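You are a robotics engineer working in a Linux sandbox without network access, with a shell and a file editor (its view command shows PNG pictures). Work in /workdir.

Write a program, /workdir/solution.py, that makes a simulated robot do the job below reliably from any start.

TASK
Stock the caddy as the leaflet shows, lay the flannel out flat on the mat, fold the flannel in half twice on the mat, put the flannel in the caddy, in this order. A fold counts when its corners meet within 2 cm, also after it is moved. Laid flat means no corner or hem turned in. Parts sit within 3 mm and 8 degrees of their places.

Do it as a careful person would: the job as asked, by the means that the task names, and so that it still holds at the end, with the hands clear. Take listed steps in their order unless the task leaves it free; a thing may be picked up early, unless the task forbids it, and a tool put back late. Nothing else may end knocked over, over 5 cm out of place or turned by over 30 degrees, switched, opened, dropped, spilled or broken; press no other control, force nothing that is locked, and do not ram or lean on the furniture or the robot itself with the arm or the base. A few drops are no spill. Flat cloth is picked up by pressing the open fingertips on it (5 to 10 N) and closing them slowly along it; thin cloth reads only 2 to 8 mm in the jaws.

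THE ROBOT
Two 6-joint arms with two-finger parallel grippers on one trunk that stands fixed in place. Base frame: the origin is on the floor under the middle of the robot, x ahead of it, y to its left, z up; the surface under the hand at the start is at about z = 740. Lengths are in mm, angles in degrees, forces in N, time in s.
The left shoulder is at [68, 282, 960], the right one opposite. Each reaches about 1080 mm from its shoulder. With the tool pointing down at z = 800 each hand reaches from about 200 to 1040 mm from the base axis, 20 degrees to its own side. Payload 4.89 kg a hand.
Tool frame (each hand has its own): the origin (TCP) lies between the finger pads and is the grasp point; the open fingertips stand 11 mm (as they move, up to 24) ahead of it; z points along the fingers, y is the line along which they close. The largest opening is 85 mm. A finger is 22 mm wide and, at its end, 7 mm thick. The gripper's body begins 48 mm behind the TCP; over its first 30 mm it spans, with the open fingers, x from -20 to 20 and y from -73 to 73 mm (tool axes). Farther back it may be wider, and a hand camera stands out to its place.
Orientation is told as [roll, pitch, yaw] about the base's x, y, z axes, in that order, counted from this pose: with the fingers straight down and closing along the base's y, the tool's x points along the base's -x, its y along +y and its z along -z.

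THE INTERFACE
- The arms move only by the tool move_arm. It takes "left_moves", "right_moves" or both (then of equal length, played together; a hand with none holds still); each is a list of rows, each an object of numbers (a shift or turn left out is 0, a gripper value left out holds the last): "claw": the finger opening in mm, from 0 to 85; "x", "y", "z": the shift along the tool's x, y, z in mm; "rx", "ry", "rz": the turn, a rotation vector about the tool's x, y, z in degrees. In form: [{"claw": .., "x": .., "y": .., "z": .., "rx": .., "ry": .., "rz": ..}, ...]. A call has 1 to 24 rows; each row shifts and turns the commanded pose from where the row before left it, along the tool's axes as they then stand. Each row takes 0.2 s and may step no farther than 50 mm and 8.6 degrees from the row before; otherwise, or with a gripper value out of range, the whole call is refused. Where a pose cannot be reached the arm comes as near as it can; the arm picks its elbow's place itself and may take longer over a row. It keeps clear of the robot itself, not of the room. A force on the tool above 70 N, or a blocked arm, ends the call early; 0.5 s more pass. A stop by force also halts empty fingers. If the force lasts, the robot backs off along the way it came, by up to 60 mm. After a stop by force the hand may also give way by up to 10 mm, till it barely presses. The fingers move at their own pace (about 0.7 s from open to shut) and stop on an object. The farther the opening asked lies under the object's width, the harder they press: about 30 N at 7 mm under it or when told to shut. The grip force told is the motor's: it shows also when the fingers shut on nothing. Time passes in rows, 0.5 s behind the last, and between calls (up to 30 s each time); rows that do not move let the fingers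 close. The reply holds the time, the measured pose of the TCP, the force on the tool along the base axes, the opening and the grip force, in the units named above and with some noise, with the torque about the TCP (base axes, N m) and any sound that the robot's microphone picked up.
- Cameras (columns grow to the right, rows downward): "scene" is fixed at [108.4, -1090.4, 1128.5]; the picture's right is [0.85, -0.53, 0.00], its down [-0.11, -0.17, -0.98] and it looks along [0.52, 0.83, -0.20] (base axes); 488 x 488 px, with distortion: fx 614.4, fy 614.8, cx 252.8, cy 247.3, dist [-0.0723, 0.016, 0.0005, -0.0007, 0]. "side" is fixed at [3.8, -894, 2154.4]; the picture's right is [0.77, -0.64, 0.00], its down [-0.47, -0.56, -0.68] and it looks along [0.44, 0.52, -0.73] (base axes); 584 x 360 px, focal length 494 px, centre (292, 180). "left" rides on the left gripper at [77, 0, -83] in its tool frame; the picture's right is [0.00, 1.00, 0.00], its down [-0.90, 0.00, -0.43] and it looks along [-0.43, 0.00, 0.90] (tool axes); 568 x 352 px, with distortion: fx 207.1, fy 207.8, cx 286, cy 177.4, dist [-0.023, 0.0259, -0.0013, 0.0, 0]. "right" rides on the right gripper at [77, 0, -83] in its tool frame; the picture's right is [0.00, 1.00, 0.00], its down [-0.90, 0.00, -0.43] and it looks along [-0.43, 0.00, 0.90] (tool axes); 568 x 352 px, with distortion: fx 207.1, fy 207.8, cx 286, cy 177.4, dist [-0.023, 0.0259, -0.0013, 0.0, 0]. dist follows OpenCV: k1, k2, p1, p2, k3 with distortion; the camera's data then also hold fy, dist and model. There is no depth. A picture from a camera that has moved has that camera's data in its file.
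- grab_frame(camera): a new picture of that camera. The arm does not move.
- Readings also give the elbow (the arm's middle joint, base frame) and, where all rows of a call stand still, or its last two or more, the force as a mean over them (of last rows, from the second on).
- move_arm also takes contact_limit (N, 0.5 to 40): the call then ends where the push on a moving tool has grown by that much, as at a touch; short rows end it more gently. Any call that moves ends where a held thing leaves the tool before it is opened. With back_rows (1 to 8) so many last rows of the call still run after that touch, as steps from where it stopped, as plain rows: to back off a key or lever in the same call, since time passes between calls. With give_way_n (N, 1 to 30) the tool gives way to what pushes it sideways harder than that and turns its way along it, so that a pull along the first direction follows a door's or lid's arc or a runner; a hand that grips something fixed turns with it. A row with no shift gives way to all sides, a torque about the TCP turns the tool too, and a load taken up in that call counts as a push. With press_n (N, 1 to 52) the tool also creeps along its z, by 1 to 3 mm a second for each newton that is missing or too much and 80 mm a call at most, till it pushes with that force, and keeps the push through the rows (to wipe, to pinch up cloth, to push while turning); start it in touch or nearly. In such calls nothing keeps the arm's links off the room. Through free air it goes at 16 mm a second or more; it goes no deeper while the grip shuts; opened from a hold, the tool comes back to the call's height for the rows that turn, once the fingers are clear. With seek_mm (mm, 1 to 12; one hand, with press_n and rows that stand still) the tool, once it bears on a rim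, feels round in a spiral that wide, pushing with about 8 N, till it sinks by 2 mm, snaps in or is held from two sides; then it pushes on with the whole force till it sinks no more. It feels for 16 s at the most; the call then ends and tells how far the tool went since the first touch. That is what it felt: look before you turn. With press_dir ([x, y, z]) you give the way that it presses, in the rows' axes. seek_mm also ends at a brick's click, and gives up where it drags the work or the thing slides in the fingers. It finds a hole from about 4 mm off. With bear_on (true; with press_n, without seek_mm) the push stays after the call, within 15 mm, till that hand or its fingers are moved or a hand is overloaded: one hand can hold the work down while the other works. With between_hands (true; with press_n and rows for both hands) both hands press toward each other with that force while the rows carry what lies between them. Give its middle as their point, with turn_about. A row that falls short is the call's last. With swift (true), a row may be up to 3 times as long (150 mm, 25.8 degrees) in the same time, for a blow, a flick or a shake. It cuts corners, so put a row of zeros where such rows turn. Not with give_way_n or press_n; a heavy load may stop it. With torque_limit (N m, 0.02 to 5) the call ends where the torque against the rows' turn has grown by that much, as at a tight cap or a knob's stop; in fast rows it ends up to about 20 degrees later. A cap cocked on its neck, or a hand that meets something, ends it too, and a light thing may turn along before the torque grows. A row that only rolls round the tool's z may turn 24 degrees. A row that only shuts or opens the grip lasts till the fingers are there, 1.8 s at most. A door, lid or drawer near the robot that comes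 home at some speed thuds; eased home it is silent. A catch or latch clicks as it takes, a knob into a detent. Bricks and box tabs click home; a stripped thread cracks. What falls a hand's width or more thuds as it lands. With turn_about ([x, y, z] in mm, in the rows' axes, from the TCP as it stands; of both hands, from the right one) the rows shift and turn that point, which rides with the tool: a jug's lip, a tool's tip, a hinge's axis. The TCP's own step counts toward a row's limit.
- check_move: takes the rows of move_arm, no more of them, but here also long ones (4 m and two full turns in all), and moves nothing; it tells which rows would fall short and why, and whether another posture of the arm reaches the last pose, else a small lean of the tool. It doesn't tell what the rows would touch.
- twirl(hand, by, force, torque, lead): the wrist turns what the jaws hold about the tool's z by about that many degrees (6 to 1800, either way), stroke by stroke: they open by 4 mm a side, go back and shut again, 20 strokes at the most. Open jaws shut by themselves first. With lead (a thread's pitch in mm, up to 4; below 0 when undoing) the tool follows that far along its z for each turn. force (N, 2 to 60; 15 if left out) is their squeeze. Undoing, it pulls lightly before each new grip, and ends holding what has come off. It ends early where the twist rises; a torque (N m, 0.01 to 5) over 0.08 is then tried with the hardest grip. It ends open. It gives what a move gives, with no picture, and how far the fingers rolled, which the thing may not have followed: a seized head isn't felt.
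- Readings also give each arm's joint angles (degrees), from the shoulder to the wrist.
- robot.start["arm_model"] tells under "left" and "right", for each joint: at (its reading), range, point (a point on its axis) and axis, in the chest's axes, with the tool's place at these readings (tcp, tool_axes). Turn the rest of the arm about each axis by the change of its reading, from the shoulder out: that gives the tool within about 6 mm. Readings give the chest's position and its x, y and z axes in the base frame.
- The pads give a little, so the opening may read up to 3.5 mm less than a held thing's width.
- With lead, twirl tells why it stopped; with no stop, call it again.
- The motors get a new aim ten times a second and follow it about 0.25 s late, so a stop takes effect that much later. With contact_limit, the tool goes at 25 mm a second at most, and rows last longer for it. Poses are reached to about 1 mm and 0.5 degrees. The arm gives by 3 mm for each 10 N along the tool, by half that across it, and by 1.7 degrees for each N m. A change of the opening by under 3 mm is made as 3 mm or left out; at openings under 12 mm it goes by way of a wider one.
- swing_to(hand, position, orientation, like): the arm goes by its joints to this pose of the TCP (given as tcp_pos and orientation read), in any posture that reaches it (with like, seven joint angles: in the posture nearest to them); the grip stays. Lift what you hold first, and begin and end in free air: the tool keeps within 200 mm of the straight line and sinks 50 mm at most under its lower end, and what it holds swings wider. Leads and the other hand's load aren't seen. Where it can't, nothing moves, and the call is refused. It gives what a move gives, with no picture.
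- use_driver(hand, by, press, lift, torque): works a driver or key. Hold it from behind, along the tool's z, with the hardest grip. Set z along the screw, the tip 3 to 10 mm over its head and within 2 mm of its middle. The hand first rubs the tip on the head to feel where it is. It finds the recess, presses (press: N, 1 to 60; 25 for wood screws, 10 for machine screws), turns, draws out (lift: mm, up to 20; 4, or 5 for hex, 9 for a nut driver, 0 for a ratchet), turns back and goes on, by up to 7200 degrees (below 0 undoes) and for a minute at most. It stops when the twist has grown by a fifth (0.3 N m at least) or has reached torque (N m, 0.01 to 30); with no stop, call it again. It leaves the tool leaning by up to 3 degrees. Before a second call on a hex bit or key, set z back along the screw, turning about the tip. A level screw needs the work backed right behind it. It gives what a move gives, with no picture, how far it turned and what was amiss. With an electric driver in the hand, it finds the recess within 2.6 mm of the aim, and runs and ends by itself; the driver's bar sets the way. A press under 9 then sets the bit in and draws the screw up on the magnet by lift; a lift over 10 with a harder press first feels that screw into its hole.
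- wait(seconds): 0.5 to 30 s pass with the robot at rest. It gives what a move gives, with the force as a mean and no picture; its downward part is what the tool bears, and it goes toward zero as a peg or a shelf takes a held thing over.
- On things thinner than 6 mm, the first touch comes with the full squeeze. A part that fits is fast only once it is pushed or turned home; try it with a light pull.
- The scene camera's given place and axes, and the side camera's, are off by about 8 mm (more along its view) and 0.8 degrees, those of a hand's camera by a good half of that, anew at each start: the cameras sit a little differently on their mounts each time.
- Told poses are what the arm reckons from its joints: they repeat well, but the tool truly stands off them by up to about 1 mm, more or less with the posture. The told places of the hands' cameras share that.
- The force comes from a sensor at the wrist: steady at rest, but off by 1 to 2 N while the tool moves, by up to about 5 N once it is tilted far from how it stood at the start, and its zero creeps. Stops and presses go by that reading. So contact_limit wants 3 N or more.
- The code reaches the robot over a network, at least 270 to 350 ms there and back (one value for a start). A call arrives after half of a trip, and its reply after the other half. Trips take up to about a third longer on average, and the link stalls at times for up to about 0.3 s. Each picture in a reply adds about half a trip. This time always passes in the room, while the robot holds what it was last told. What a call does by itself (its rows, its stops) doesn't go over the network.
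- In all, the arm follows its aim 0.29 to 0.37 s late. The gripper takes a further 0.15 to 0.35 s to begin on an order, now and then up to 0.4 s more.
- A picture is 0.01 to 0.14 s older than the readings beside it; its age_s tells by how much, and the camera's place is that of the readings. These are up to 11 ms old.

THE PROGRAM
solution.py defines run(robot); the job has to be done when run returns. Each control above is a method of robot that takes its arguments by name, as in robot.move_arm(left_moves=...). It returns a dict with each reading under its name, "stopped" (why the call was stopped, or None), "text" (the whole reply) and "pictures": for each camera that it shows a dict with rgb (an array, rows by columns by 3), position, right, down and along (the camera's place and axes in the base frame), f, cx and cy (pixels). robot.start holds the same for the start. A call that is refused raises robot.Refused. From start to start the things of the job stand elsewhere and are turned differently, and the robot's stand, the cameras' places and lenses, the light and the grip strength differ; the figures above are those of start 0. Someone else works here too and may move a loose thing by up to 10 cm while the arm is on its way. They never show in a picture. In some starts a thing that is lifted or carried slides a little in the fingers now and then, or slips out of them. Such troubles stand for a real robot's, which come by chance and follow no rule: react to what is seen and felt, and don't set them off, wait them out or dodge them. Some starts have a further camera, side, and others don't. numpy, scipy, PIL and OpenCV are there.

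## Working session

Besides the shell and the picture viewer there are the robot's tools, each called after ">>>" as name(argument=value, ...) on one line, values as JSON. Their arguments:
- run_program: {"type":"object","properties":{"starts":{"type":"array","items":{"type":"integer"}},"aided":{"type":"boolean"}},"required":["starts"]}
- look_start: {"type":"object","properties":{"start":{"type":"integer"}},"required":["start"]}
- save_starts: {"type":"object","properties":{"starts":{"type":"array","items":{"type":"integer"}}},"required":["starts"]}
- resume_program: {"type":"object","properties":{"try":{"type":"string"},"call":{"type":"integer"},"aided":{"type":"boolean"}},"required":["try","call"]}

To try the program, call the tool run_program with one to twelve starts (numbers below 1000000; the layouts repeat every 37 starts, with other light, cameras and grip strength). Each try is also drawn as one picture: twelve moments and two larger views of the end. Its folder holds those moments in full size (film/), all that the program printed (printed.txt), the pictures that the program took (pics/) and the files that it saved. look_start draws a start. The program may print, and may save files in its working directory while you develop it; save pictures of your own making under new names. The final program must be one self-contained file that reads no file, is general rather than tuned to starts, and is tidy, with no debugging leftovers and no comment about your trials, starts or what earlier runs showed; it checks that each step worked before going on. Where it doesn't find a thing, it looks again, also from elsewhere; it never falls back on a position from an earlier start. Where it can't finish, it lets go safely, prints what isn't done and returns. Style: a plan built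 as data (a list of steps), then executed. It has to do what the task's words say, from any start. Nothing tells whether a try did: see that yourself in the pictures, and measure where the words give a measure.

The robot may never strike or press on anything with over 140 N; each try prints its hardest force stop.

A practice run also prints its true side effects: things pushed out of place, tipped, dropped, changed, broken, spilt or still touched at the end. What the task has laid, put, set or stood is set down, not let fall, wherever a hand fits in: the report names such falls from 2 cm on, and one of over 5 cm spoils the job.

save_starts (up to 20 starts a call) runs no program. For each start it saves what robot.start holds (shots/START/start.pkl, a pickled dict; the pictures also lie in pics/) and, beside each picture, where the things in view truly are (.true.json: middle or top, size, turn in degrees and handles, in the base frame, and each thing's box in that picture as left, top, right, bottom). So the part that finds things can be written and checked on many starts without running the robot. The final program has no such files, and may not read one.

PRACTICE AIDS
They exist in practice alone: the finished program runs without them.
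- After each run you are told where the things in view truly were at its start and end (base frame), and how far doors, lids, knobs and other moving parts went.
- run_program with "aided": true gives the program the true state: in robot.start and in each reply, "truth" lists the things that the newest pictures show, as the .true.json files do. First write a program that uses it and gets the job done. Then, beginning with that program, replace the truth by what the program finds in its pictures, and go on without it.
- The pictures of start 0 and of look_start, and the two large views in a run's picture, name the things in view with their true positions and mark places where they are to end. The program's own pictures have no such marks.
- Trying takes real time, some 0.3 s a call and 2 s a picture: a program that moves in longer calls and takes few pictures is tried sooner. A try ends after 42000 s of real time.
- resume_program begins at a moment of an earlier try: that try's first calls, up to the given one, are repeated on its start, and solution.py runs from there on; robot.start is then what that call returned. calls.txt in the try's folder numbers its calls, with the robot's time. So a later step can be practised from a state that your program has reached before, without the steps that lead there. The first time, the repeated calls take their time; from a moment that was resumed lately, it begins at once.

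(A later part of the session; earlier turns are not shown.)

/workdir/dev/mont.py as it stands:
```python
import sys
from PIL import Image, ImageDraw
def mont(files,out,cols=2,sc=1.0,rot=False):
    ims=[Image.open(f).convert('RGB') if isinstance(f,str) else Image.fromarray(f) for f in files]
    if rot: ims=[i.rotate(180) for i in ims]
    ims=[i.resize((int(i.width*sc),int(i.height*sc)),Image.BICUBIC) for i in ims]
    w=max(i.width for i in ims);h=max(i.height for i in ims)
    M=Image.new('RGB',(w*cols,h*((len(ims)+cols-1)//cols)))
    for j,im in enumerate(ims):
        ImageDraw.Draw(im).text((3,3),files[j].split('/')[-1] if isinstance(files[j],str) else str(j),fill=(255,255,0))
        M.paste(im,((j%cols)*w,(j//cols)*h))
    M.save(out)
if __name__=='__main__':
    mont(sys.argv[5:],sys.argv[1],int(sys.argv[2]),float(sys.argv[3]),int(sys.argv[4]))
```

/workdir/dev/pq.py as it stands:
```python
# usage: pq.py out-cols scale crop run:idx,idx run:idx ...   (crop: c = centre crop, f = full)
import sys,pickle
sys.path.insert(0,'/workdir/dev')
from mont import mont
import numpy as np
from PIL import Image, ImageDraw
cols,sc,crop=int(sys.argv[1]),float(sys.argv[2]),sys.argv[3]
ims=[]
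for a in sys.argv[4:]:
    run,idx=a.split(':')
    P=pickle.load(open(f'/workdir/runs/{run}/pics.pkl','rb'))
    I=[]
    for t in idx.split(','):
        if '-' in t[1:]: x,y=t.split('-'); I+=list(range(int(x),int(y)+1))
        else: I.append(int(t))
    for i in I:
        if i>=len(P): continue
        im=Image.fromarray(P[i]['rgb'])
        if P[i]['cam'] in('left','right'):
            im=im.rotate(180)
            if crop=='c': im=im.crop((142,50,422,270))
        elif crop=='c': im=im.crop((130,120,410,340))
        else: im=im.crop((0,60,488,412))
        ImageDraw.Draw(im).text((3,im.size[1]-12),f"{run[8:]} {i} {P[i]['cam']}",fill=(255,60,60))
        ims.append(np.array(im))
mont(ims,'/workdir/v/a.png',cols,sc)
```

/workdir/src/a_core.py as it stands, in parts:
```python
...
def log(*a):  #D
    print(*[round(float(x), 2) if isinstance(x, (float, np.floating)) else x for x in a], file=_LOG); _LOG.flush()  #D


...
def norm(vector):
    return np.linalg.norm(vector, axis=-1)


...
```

```bash
cd /workdir; grep -n -m1 "^ENDS" runs/042_start18/log.txt; awk '/^HEM/{k++} k==2' runs/042_start18/log.txt | head -n 34 | cut -c1-230
```

```text
134:ENDS [-35.1  18.1] [-38.2 321. ]
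HEM 276.45 0.71 6.46
   t 161.3 w 4 n 9   R [655.2 110.2 841.   -0.3  -0.1  53.1] F[ 0.2 -0.5  0.6] o39.6 g0.0 L [619.5 362.8 844.   -0.6  -0.1 -37.5] F[ 0.  -0.9  0.4] o40.5 g0.1
   pic 10 right [[608, 373, 750], [678, 103, 756], [845, 89, 744], [835, 390, 747]] 778.0 0.67
   pic 11 left [[608, 373, 750], [678, 103, 756], [845, 89, 744], [835, 390, 747]] 778.0 0.67
PINCH right [50.8 41.1] [48.8 41.9] 52.56 0.0
   t 163.8 w 5 n 3   R [652.7 109.4 768.5  -0.1  -0.1  52.5] F[ 1.2  0.1 -0.4] o39.6 g0.1
   t 167.9 w 24 n 7 {'press_n': 5.0, 'press_dir': [-0.0, -0.0, 1.0]}  R [653.6 108.9 768.1   0.2  -0.4  52.4] F[ 1.5 -1.2  4.8] o0.0 g22.7
   t 169.1 w 6 n 1   R [652.4 109.5 768.7   0.1  -0.4  52.4] F[1.2 0.1 0.2] o0.0 g23.0
HOLDS right 0.0
   t 170.4 w 8 n 2   R [654.2 112.6 839.5  -0.    0.3  52.9] F[ 0.6  0.1 -0.7] o44.0 g0.1
   pic 12 right [[607, 373, 749], [677, 109, 757], [847, 90, 743], [835, 390, 747]] 778.0 0.67
PINCH right [50.8 41.1] [47.8 43.5] 52.56 0.0
   t 172.4 w 4 n 3   R [654.7 114.  768.1  -0.2   0.2  52.4] F[0.4 0.6 0.2] o44.0 g0.0
   t 180.5 w 53 n 7 {'press_n': 5.0, 'press_dir': [-0.0, -0.0, 1.0]}  R [655.9 113.7 768.2  -0.1  -0.1  52.3] F[ 2.8 -1.6  5.3] o1.3 g1.1
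   t 181.7 w 8 n 1  stopped in row 1 (right hand): the held thing left the tool; the commanded pose is now the measured one R [654.3 114.5 769.2   0.   -0.1  52.3] F[1.  0.4 0.2] o0.0 g13.0
HOLDS right 0.0
   t 183.6 w 7 n 2   R [656.4 117.2 842.8   0.2  -0.   52.7] F[ 0.9  0.  -0.7] o47.6 g0.1
   pic 13 right [[607, 373, 749], [675, 108, 757], [847, 90, 743], [835, 390, 747]] 778.0 0.67
PINCH right [50.8 41.1] [45.9 42.3] 52.56 0.0
   t 185.7 w 3 n 3   R [654.7 116.7 766.8  -0.3  -0.3  52.7] F[0.8 0.3 0.3] o47.6 g0.0
   t 189.8 w 27 n 7 {'press_n': 5.0, 'press_dir': [-0.0, -0.0, 1.0]}  R [656.6 116.4 768.3  -0.2  -0.2  52.6] F[ 2.2 -0.7  5.1] o1.3 g28.0
   t 190.9 w 7 n 1   R [655.3 116.9 769.8  -0.1  -0.3  52.6] F[ 0.7 -0.4  0.9] o1.3 g28.1
HOLDS right 1.3
PINCH left [ 14.4 315.1] [ 14.6 314.7] -37.44 0.0
   t 192.4 w 8 n 3   L [620.7 363.  768.7  -0.    0.1 -37.5] F[-0.1 -0.7  1.7] o40.5 g0.2
   t 200.3 w 54 n 7 {'press_n': 5.0, 'press_dir': [-0.0, -0.0, 0.9999999999999999]}  L [621.  362.8 767.4   0.4  -0.2 -37.5] F[-0.2 -2.2  4.7] o3.2 g4.2
   t 201.4 w 9 n 1   L [621.  362.7 768.3   0.2  -0.  -37.5] F[-0.1 -1.   0.2] o3.2 g3.5
HOLDS left 3.2
   t 205.9 w 34 n 18   L [ 544.1  331.2 1098.9    7.5    0.1  -89.7] F[ 0.7 -1.9 -0.3] o2.8 g3.5 R [ 532.8   82.3 1093.1   30.    22.    90.1] F[0.2 2.  0.8] o1.3 g27.6
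   t 207.5 w 10 n 3   L [ 544.1  331.1 1098.9    7.4    0.2  -89.7] F[ 0.2 -1.  -0.8] o2.8 g3.4 R [ 532.9   82.5 1093.2   29.9   21.9   90.2] F[-0.3  2.   0.7] o1.3 g27.5
   t 209.0 w 10 n 3   L [ 543.7  337.4 1098.8    7.4    0.1  -89.7] F[-0.1 -3.2 -0.8] o3.2 g3.8 R [ 533.1   82.7 1093.4   29.9   22.    90.2] F[-0.5  2.8  0.6] o1.3 g28.2
   t 210.5 w 8 n 3   L [ 544.   344.4 1098.8    7.4    0.1  -89.7] F[ 0.  -2.5 -0.5] o2.8 g3.6 R [ 533.1   82.6 1093.5   29.9   22.    90.2] F[0.1 3.1 0.9] o1.3 g28.5
   t 212.0 w 8 n 3   L [ 544.2  350.9 1098.8    7.4    0.   -89.7] F[ 0.  -4.4 -0.6] o2.8 g3.0 R [ 533.1   83.2 1093.5   29.9   22.1   90.1] F[-0.2  5.1  0.8] o1.3 g27.6
STRETCH 259.96 [0.0, 1.5, 1.3, 3.2]
```

```bash
cd /workdir; cat > dev/t59.py <<'EOF'
import re,sys,glob,numpy as np
for f in sorted(glob.glob(f'/workdir/runs/{sys.argv[1]}_*/log.txt')):
    L=open(f).read().split('\n'); mat=np.array(eval(L[0][L[0].index('['):]))[12:14]-[188,198]; out=[]; n=0
    def corners(l): return np.array(eval(l[l.index('[['):l.index(']]')+2]),float)-[*mat,742]
    for i,l in enumerate(L):
        if l.startswith('   pic') and '[[' in l: c=corners(l); pic=l.split()[1]
        if l.startswith('HEM'): 
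            near=c[np.argsort(c[:,0])[:2]]; near=near[np.argsort(near[:,1])]; out.append('\n  from %d,%d,%d %d,%d,%d:'%tuple(near.ravel()))
        if l.startswith('ENDS'):
            e=np.array(re.findall(r'-?[\d.]+',l),float).reshape(2,2); near=c[[np.linalg.norm(c[:,:2]-k,axis=1).argmin() for k in e]]
            out.append(' [p%s %d/%d,%d %d/%d,%d]'%(pic,e[0,0],near[0,0],near[0,2],e[1,0],near[1,0],near[1,2]))
        if l.startswith('HOLDS faces'): out.append(' R%s L%s'%(l.split()[3],l.split()[2]))
    print(f[14:-8],'\n'.join(x[:210] for x in ''.join(out).split('\n') if 'p' in x and not print(end=''))[:int(sys.argv[2])])
EOF
python dev/t59.py 042 520
```

```text
042_start0   from 83,6,8 21,295,1: [p16 -39/-31,6 -25/-27,4] [p18 -42/-35,6 -47/-51,-20] [p20 -43/-34,6 -47/-46,-24] R1.4 L2.2
  from 18,49,8 20,334,1: [p25 -42/-38,3 -31/-22,6] [p27 -46/-42,0 -39/-28,1] [p29 -47/-44,0 -41/-29,-1] [p31 -45/-46,-9 -43/-30,0] R0.0 L3.2 [p34 -48/-42,-1 -43/-28,6] R1.4 L2.9
  from 14,39,13 22,344,8: [p39 -19/-34,2 -37/-16,10] [p41 -35/-45,-6 -44/-23,10] [p43 -35/-46,-6 -45/-24,5] [p45 -41/-49,-17 -48/-29,-2] R2.2 L2.9 [p50 -27/-26,-1 -28/-3,6] [p52 -44/-39,-7 -52/-29,-2] [p54 -44/
042_start1   from 24,35,1 32,347,3: [p20 -40/-36,-12 -37/-40,-7] [p22 -42/-36,-19 -41/-43,-17] [p24 -44/-38,-18 -41/-42,-18] R1.9 L0.0 [p27 -40/-31,-16 -43/-43,-18] R1.6 L0.0 [p30 -37/-31,-16 -45/-44,-17]
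042_start13   from 83,18,10 18,308,6: [p21 -41/-30,7 -38/-41,2] [p23 -43/-35,4 -40/-43,-2] [p25 -44/-38,3 -47/-49,-9] [p27 -47/-39,1 -46/-45,-21] R2.3 L0.5
042_start14 
042_start15   from 39,20,1 18,327,1: [p11 -43/-37,-14 -33/-43,0] [p13 -44/-37,-16 -46/-54,-9] [p15 -45/-38,-17 -48/-48,-20] R0.0 L2.4 [p18 -42/-38,-20 -47/-45,-21] R0.0 L2.4 [p21 -41/-36,-21 -46/-43,-27]
  from -36,25,-21 -43,323,-27: [p24 -37/-32,-31 -41/-36,-36] [p26 -38/-26,-38 -40/-36,-35] [p28 -42/-31,-43 -42/-38,-37] [p30 -42/-27,-45 -43/-33,-48] R0.0 L0.0 [p33 -40/-28,-45 -43/-33,-48] R0.0 L0.8 [p36 -40/
  from -28,24,-45 -37,327,-50: [p39 -38/-22,-57 -40/-35,-60] [p41 -38/-18,-63 -39/-31,-65] [p43 -43/-27,-65 -42/-32,-
042_start18   from 8,15,3 36,330,1: [p16 -35/-42,7 -38/-42,-5] [p18 -43/-54,-2 -43/-49,-8] [p20 -45/-53,-4 -45/-48,-9] R8.8 L9.2
  from -5,35,0 -2,351,1: [p25 -40/-40,-12 -37/-34,-15] [p27 -44/-42,-16 -40/-40,-16] [p29 -44/-40,-18 -44/-43,-18] [p31 -44/-40,-20 -43/-36,-24] R2.4 L0.4 [p34 -38/-34,-26 -38/-30,-25] R1.5 L0.4 [p37 -36/-34,-2
  from -34,38,-27 -31,343,-26: [p40 -38/-31,-39 -36/-27,-36] [p42 -42/-32,-39 -41/-41,-40] [p44 -44/-35,-41 -39/-30,-47] [p46 -42/-28,-52 -40/-26,-49] R0.4 L0.0 [p49 -37/-26,-52 -40/-25,-49] R
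042_start24   from 74,0,1 12,303,2: [p11 -43/-41,-6 -31/-26,-1] [p13 -45/-39,-15 -46/-45,-11] [p15 -45/-41,-15 -44/-37,-26] R2.6 L0.0 [p18 -38/-31,-15 -46/-37,-26] R1.9 L0.0 [p21 -38/-31,-14 -45/-37,-26]
  from -31,8,-14 -37,311,-26: [p24 -37/-30,-17 -40/-33,-31] [p26 -38/-35,-19 -38/-31,-36] [p28 -37/-27,-29 -39/-33,-40] [p30 -37/-27,-30 -42/-30,-42] [p32 -33/-28,-32 -34/-30,-43] [p34 -34/-23,-44 -32/-28,-51] 
  from -21,8,-61 -20,311,-76: [p55 -32/-18,-68 -34/-18,-87] [p57 -32/-18,-81 -38/-22,-91] [p59 -33/-18,-81 -39/-24,-9
042_start3   from 50,39,1 45,340,8: [p11 -9/0,1 -41/-43,7] [p13 -23/-6,-1 -44/-47,4] [p15 -23/-6,-1 -45/-49,1] [p17 -8/-1,17 -41/-45,-20] [p19 -41/-28,-19 -40/-49,-11] [p21 -41/-28,-22 -38/-47,-17] [p23 -42/-28,-26 -39/-5
  from -14,60,-46 -49,344,-29: [p34 -40/-12,-57 -35/-54,-28] [p36 -41/-12,-62 -39/-55,-37] [p38 -40/-10,-66 -40/-47,-50] [p40 -43/-11,-66 -40/-47,-52] R1.2 L0.0 [p43 -37/-12,-68 -39/-46,-51] R1.6 L0.0 [p46 -40/
  from -14,61,-74 -46,347,-51: [p49 -39/-12,-84 -36/-41,-66] [p51 -41/-13,-90 -36/-40,-74] [p53 -4
042_start5   from 59,27,20 38,322,6: [p17 -43/-40,15 -38/-40,4] [p19 -44/-42,15 -45/-48,1] [p21 -44/-42,14 -45/-49,-11] R1.9 L1.9
  from -4,38,12 17,347,8: [p26 -41/-45,-3 -39/-39,4] [p28 -44/-47,-6 -41/-46,-4] [p30 -44/-49,-7 -45/-47,-7] R2.2 L1.5 [p35 -35/-33,-7 -38/-40,0] [p37 -41/-35,-26 -43/-45,-1] [p39 -42/-35,-26 -44/-46,-10] R1.9 
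042_start6   from 30,37,1 45,348,1: [p11 -41/-38,-9 -40/-43,-4] [p13 -43/-43,-12 -44/-46,-9] [p15 -44/-41,-13 -44/-45,-8] R2.1 L2.1
  from 8,44,1 2,353,1: [p20 -44/-28,-17 -40/-38,-2] [p22 -44/-27,-17 -45/-43,-13] [p24 -44/-27,-18 -45/-41,-17] R2.3 L2.1
  from 12,43,2 6,332,1: [p29 -22/-15,-1 -42/-34,-35] [p31 -44/-27,-22 -42/-33,-38] [p33 -43/-27,-22 -43/-33,-43] R1.6 L0.0 [p36 -38/-30,-27 -46/-36,-46] R1.6 L0.0 [p39 -39/-29,-29 -47/-36,-46]
  from -29,43,-29 -36,343,-46: [p42 -37/-28,-36 -43/-31,-55] [p44 -40/-40,-37 -43/-2
042_start8   from 52,8,1 46,322,6: [p12 -38/-39,0 -39/-44,3] [p14 -45/-46,-4 -44/-47,-12] [p16 -47/-44,-11 -44/-38,9] R2.1 L0.0 [p19 -39/-36,-13 -44/-39,-39] R1.2 L0.0 [p22 -38/-35,-13 -44/-39,-39]
  from -35,8,-13 -39,312,-39: [p25 -39/-40,-12 -42/-36,-55] [p27 -39/-44,-18 -42/-36,-57] [p29 -38/-34,-34 -43/-33,-58] [p31 -37/-32,-34 -43/-34,-62] [p33 -34/-37,-34 -39/-34,-62] [p35 -35/-33,-48 -40/-32,-66] 
  from -35,13,-66 -31,320,-71: [p54 -36/-33,-78 -40/-27,-80] [p56 -41/-29,-88 -46/-29,-84] [p58 -44/-29,-91 -45/-28,-84] [
042_start9   from 27,30,1 33,342,1: [p13 -42/-41,-10 -42/-43,-3] [p15 -43/-43,-9 -42/-43,-3] R1.9 L1.9 [p20 -43/-33,-16 -41/-42,-4] [p22 -44/-31,-19 -43/-47,-4] [p24 -43/-31,-20 -47/-47,-4] R0.8 L1.9
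```

```bash
cd /workdir; grep -A3 "HOLDS faces" runs/042_start1/log.txt | cut -c1-150 | head -n 4; grep -B4 -A3 -m1 "HOLDS faces" runs/042_start15/log.txt | cut -c1-200;  cd dev; python pq.py 4 1.0 c 042_start1:23,24,25,26 042_start15:14,15,16,17 042_start9:23,24 042_start5:38,39
```

```text
HOLDS faces 0.0 1.9 [14.7 17.8]
   pic 25 left [[617, 142, 740], [600, 450, 724], [817, 436, 743], [810, 139, 775]] 775.0 0.68
   pic 26 right [[617, 142, 740], [600, 450, 724], [817, 436, 743], [810, 139, 775]] 775.0 0.68
   t 348.3 w 12 n 1   L [596.  426.4 759.3  48.9  16.8 -83. ] F[ 1.7  2.4 -1.1] o84.9 g0.1 R [597.3 149.9 757.9  40.7  44.7 -70.8] F[ 0.7 -2.3 -0.3] o
ENDS [-45.3  19.9] [-48.4 331.4]
   t 184.8 w 5 n 13   L [650.  510.2 862.4  14.8   9.4 -70.8] F[-0.3  0.5  0.4] o85.2 g0.0 R [652.5 243.6 862.4  15.4  28.1 -33.1] F[-1.1  0.5  1.3] o85.2 g0.0
   t 188.4 w 5 n 13   L [598.3 514.5 758.9  48.8  16.8 -83.1] F[-0.2  0.9  1.5] o85.2 g0.1 R [598.  238.3 759.2  40.8  44.4 -71. ] F[-0.3  0.3  2.7] o85.2 g0.0
   t 191.2 w 13 n 2   L [598.7 514.4 760.2  49.1  16.9 -83. ] F[0.9 0.7 4.8] o2.4 g35.6 R [597.6 238.2 758.7  40.9  44.3 -71.1] F[-0.6  0.6  2.4] o0.0 g28.9
HOLDS faces 2.4 0.0 [21.4 18.3]
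   pic 16 left [[613, 528, 742], [607, 232, 722], [776, 243, 772], [807, 528, 750]] 772.0 0.66
   pic 17 right [[613, 528, 742], [607, 232, 722], [776, 243, 772], [807, 528, 750]] 772.0 0.66
   t 195.2 w 18 n 1   L [598.7 514.3 760.7  49.2  16.8 -83. ] F[-0.1  1.   0.9] o85.2 g0.1 R [597.6 238.2 758.8  40.9  44.3 -71.1] F[-0.6  0.7  2.7] o85.2 g0.0
```

View /workdir/v/a.png

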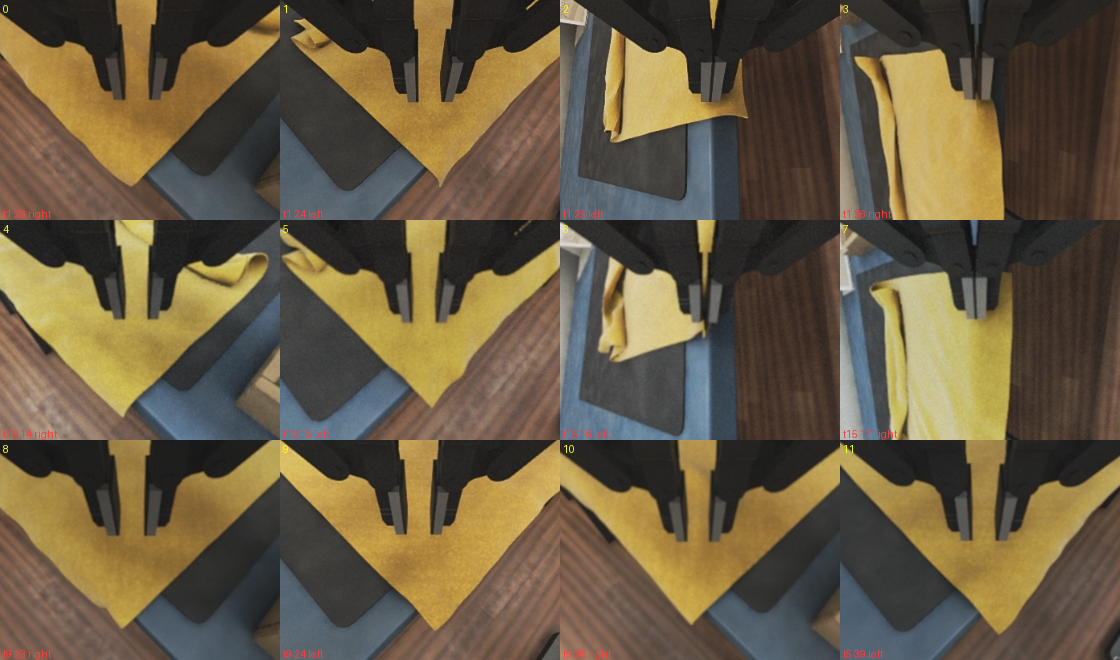

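```bash
cd /workdir; grep -h -B1 "^FLAT" runs/042_start{0,5,6,9,18}/log.txt | grep pic | cut -c1-140; awk '/^FLAT/{k++} k==2' runs/042_start5/log.txt | grep -v "^   t \|ENDS\|ASTRAY" | tail -n +11 | cut -c1-150; cd dev; python pq.py 4 1.0 c 042_start0:23 042_start5:24,33 042_start6:18,27 042_start9:18 042_start18:23 042_start5:48,54,55,56,57,59,60
```

```text
   pic 23 left [[616, 440, 743], [884, 445, 766], [919, 154, 743], [614, 155, 750]] 766.0 0.96
   pic 37 left [[618, 450, 750], [848, 476, 766], [916, 189, 743], [610, 145, 755]] 766.0 0.91
   pic 48 left [[632, 444, 750], [843, 460, 766], [897, 169, 743], [610, 151, 759]] 766.0 0.87
   pic 24 left [[590, 145, 754], [612, 454, 750], [904, 409, 743], [904, 119, 752]] 756.0 1.0
   pic 33 left [[594, 144, 744], [601, 456, 747], [916, 440, 743], [900, 126, 753]] 756.0 0.99
   pic 18 left [[597, 509, 743], [603, 200, 743], [911, 189, 744], [904, 506, 752]] 754.0 1.0
   pic 27 left [[601, 488, 743], [607, 199, 744], [916, 201, 743], [900, 517, 752]] 759.0 0.95
   pic 40 left [[558, 499, 696], [565, 199, 713], [850, 207, 743], [828, 524, 752]] 752.0 0.91
   pic 55 left [[564, 502, 682], [571, 201, 692], [832, 204, 743], [816, 521, 752]] 752.0 0.86
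   pic 18 left [[916, 353, 748], [910, 39, 749], [605, 45, 746], [601, 357, 745]] 757.0 0.99
   pic 23 left [[906, 408, 749], [897, 125, 743], [590, 92, 742], [593, 408, 743]] 769.0 0.98
   pic 38 left [[853, 411, 751], [853, 100, 743], [561, 95, 715], [564, 400, 716]] 755.0 0.94
   pic 53 left [[829, 410, 749], [831, 98, 743], [568, 95, 690], [570, 403, 693]] 754.0 0.86
   pic 42 left [[564, 235, 802], [871, 224, 813], [838, 145, 743], [541, 192, 710]] 817.0 0.5
LOWER [-71.5  74. ] [250.3  43. ] [np.float64(12.6), np.float64(5.0)]
   pic 43 scene [[581, 235, 799], [890, 227, 812], [858, 147, 743], [547, 187, 751]] 815.0 0.52
   pic 44 right [[581, 235, 799], [890, 227, 812], [858, 147, 743], [547, 187, 751]] 815.0 0.52
   pic 45 left [[581, 235, 799], [890, 227, 812], [858, 147, 743], [547, 187, 751]] 815.0 0.52
LOWER [-46.5  72. ] [270.3  44. ] [np.float64(6.7), np.float64(4.5)]
   pic 46 left [[558, 201, 757], [855, 172, 768], [858, 147, 743], [547, 187, 751]] 771.0 0.46
   pic 47 right [[558, 202, 757], [855, 173, 768], [858, 147, 743], [547, 187, 751]] 771.0 0.46
OVERVIEW
   pic 48 left [[559, 155, 734], [861, 158, 758], [859, 147, 743], [546, 182, 738]] 771.0 0.49
FOLDED [322.7 133.2 314.4 174.4] [[-50.0, 48.0], [273.0, 48.0], [279.0, 181.0], [-33.0, 222.0]]
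   pic 49 left [[559, 155, 734], [861, 158, 758], [859, 147, 743], [546, 182, 738]] 771.0 0.49
HOLDS faces 3.0 1.9 [12.1 19.1]
   pic 50 scene [[639, 167, 906], [751, 163, 756], [749, 153, 743], [601, 322, 816]] 906.0 0.26
   pic 51 left [[638, 167, 906], [751, 163, 756], [749, 153, 743], [601, 322, 816]] 906.0 0.26
LOWER [160.2  59. ] [168. 192.]
   pic 52 left [[725, 179, 775], [751, 162, 756], [748, 153, 743], [666, 328, 782]] 782.0 0.25
   pic 53 right [[725, 179, 775], [751, 162, 756], [748, 153, 743], [666, 328, 782]] 782.0 0.25
OVERVIEW
   pic 54 left [[747, 177, 770], [751, 161, 755], [748, 153, 743], [659, 325, 779]] 779.0 0.26
FOLDED [148.6 182.9 156.  160.6] [[11.0, 56.0], [160.0, 48.0], [174.0, 230.0], [19.0, 217.0]]
   pic 55 left [[747, 177, 770], [751, 161, 755], [748, 153, 743], [659, 325, 779]] 779.0 0.26
   pic 56 left [[750, 176, 767], [751, 160, 755], [748, 153, 743], [656, 325, 760]] 768.0 0.26
HOLDS stow 9.2 3.0
   pic 57 left [[760, 177, 762], [756, 159, 753], [748, 153, 743], [653, 324, 754]] 771.0 0.24
   pic 58 scene [[750, 168, 816], [746, 161, 809], [699, 179, 796], [747, 315, 925]] 960.0 0.09
   pic 59 left [[792, -118, 763], [794, -127, 757], [775, -115, 747], [697, 32, 765]] 782.0 0.24
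   pic 60 right [[792, -118, 763], [794, -127, 757], [775, -115, 747], [697, 32, 765]] 782.0 0.24
STOWED
   pic 61 left [[792, -113, 762], [794, -122, 757], [774, -111, 747], [690, 33, 765]] 777.0 0.26
```

View /workdir/v/a.png

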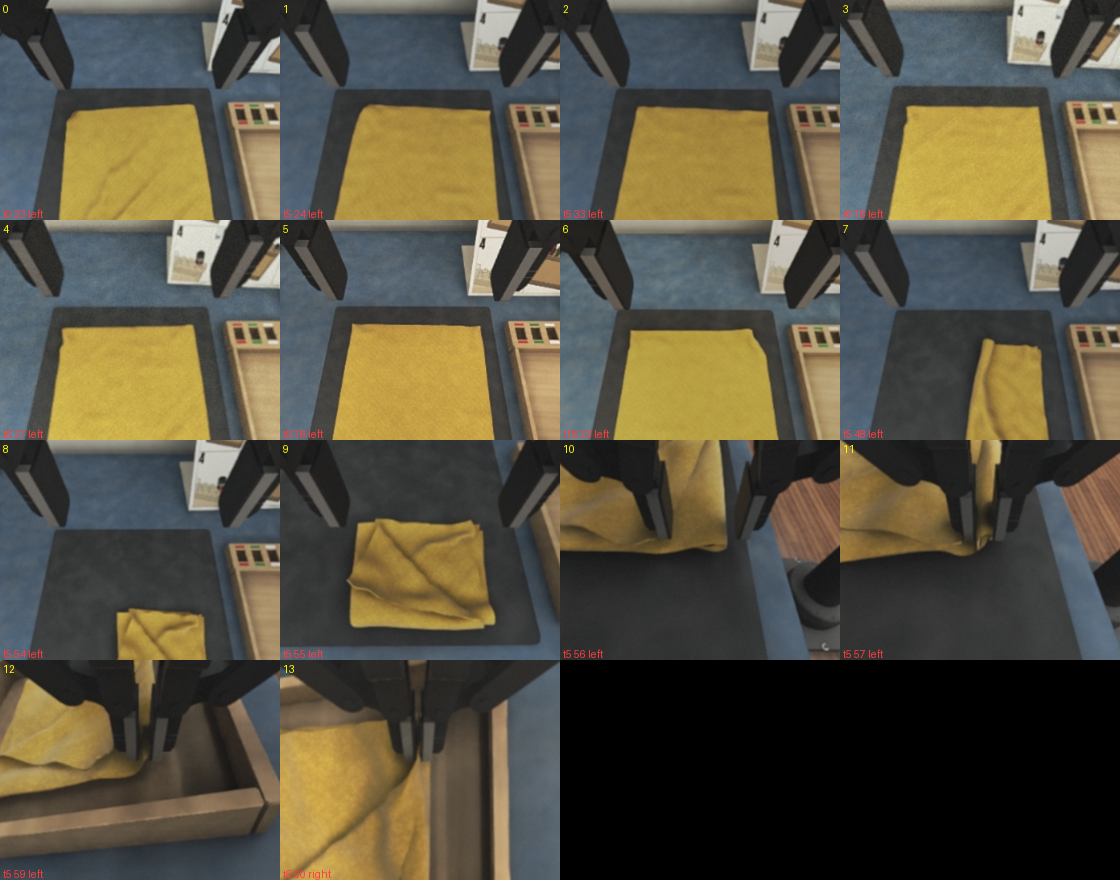

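```bash
cd /workdir; awk '/^FLAT/{k++} k==2' runs/042_start5/log.txt | sed -n '/HOLDS faces/,/FOLDED/p' | head -n 24 | cut -c1-200; cd dev; python pq.py 3 0.75 f 042_start5:41,42,44,45,46,47,49 041_start8:27,28,29,30,32
```

```text
HOLDS faces 1.9 1.9 [17.9 15.2]
   t 383.5 w 15 n 1   L [557.  428.4 798.9  46.2  29.3 102. ] F[-0.5 -2.3 -0.8] o1.5 g20.5 R [557.8 150.3 799.1  41.3  44.2 108.8] F[-0.7 -1.3 -0.2] o1.9 g20.6
   t 387.6 w 57 n 16   L [ 730.7  377.2 1085.4   23.    19.    70.8] F[-0.5 -0.3 -0.4] o1.5 g20.7 R [ 624.6  122.6 1086.    27.3   32.5   72.9] F[-0.5 -0.5  0.2] o1.9 g20.8
   t 391.6 w 44 n 15   L [ 844.8   99.2 1085.5   26.     0.2   -0.1] F[ 1.5 -0.2 -1. ] o1.5 g21.5 R [ 567.9  102.1 1086.4   40.3   -0.1   -0.1] F[-0.3 -1.1 -0.2] o1.9 g21.2
   t 395.3 w 32 n 14   L [ 845.2  249.9 1004.9   26.6   16.    -4. ] F[-0.4 -0.6  0.1] o1.5 g20.5 R [ 568.4  252.4 1005.    40.9   13.8   -6.2] F[-1.  -1.7 -0.1] o1.9 g20.9
   t 399.1 w 36 n 14   L [845.  212.5 830.6  26.9  18.6  -5.2] F[-0.2 -0.3 -1.1] o1.5 g21.1 R [568.9 213.7 830.7  40.9  16.5  -7.5] F[-0.9 -0.8  0.6] o1.9 g21.2
   pic 40 scene [[564, 235, 802], [871, 224, 813], [838, 145, 743], [541, 192, 710]] 817.0 0.5
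   pic 41 right [[564, 235, 802], [871, 224, 813], [838, 145, 743], [541, 192, 710]] 817.0 0.5
   pic 42 left [[564, 235, 802], [871, 224, 813], [838, 145, 743], [541, 192, 710]] 817.0 0.5
LOWER [-71.5  74. ] [250.3  43. ] [np.float64(12.6), np.float64(5.0)]
   t 402.2 w 25 n 3   L [846.1 185.2 950.7  26.2   9.   -2.2] F[ 0.7 -0.6 -0.4] o1.5 g20.7 R [568.9 186.  949.7  40.1   7.9  -3.8] F[ 0.  -0.3  0. ] o1.9 g20.2
   t 407.4 w 51 n 17   L [ 863.8  189.8 1025.7   26.2    9.2   -2.2] F[ 0.6 -0.4 -0.1] o1.5 g20.4 R [ 586.7  191.6 1025.    40.4    8.2   -3.6] F[-0.6 -1.2 -1.1] o1.9 g20.9
   t 412.5 w 50 n 17   L [864.1 213.7 830.6  26.3  18.8  -4.4] F[-0.4  0.2 -0.1] o1.5 g20.4 R [586.7 214.7 829.6  40.8  16.6  -7.1] F[-0.6 -0.3  0.2] o1.9 g20.8
   pic 43 scene [[581, 235, 799], [890, 227, 812], [858, 147, 743], [547, 187, 751]] 815.0 0.52
   pic 44 right [[581, 235, 799], [890, 227, 812], [858, 147, 743], [547, 187, 751]] 815.0 0.52
   pic 45 left [[581, 235, 799], [890, 227, 812], [858, 147, 743], [547, 187, 751]] 815.0 0.52
LOWER [-46.5  72. ] [270.3  44. ] [np.float64(6.7), np.float64(4.5)]
   t 416.4 w 19 n 7   L [835.8 153.3 781.2  29.   22.6 -10.7] F[-0.5 -0.4  0.6] o1.5 g20.8 R [560.4 176.2 780.6  43.   18.8 -14.6] F[-1.1 -0.9  0.1] o1.9 g20.8
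   pic 46 left [[558, 201, 757], [855, 172, 768], [858, 147, 743], [547, 187, 751]] 771.0 0.46
   pic 47 right [[558, 202, 757], [855, 173, 768], [858, 147, 743], [547, 187, 751]] 771.0 0.46
   t 419.1 w 17 n 1   L [835.9 153.5 781.4  29.   22.6 -10.7] F[-0.2 -0.1  0.3] o14.8 g0.0 R [560.4 176.6 780.8  43.   18.8 -14.6] F[-1.3 -1.   0. ] o14.8 g0.0
   t 421.5 w 16 n 7   L [837.  159.1 892.5  27.2  11.9  -8.1] F[ 0.2 -1.2  0.3] o14.8 g0.0 R [559.7 182.4 891.4  41.4   9.2 -10.4] F[-0.7 -1.1 -0.2] o14.8 g0.1
   t 425.4 w 7 n 9   L [ 734.4  286.3 1101.6    0.2    0.2    0.1] F[ 0.6  0.3 -0.2] o85.1 g0.1 R [ 599.4 -120.1  949.1   -0.1    0.3   20.1] F[0.  0.7 0.2] o14.8 g0.0
OVERVIEW
```

View /workdir/v/a.png

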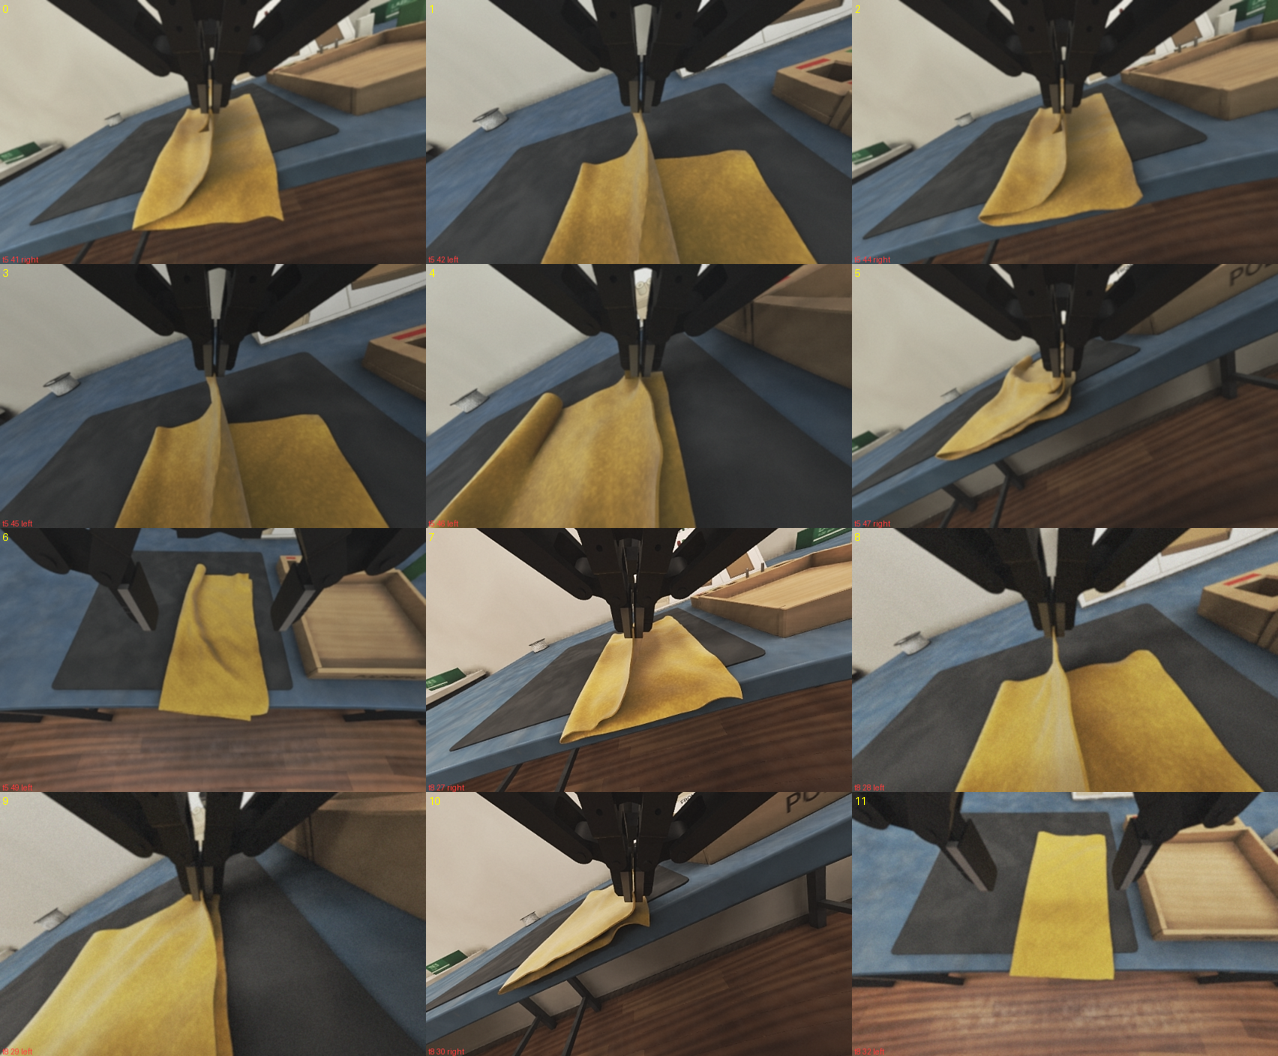

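```bash
cd /workdir; grep -l IRON dev/*.txt dev/*.py; grep -l IRON runs/*/log.txt | tr '\n' ' '; echo; f=$(grep -l IRON dev/f_fold_v*.txt | tail -n 1); grep -B14 -A10 IRON $f | cut -c1-190; python - <<'EOF'
import glob,numpy as np
for f in sorted(glob.glob('/workdir/runs/*/log.txt')):
    L=open(f).read().split('\n'); out=[]
    def corners(l): return np.array(eval(l[l.index('[['):l.index(']]')+2]),float)
    for i,l in enumerate(L):
        if l.startswith('IRON'):
            b=[k for k in L[:i] if k.startswith('   pic') and '[[' in k][-1:]; a=[k for k in L[i:] if k.startswith('   pic') and '[[' in k][:1]
            if a and b:
                d=corners(a[0])-corners(b[0]); k=np.linalg.norm(d,axis=1).argmax(); out.append('%s->%s'%(corners(b[0])[k].astype(int).tolist(),corners(a[0])[k].astype(int).tolist()))
    if out: print(f[14:-8],*out[:4])
EOF
```

```text
dev/f_fold_saddle.py
runs/038_start0/log.txt runs/038_start1/log.txt runs/038_start18/log.txt runs/038_start3/log.txt runs/038_start8/log.txt runs/038_start9/log.txt 
038_start0 [603, 421, 743]->[603, 421, 743] [607, 431, 744]->[607, 431, 744]
038_start1 [660, 106, 743]->[660, 106, 743] [660, 106, 743]->[660, 106, 743] [659, 105, 743]->[659, 105, 743]
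038_start18 [613, 353, 760]->[613, 353, 760] [604, 354, 758]->[604, 354, 758] [598, 354, 756]->[598, 354, 756]
038_start3 [608, 326, 759]->[608, 326, 759]
038_start8 [956, 199, 743]->[956, 199, 743]
038_start9 [893, 340, 759]->[893, 340, 759] [894, 344, 755]->[894, 344, 755]
```

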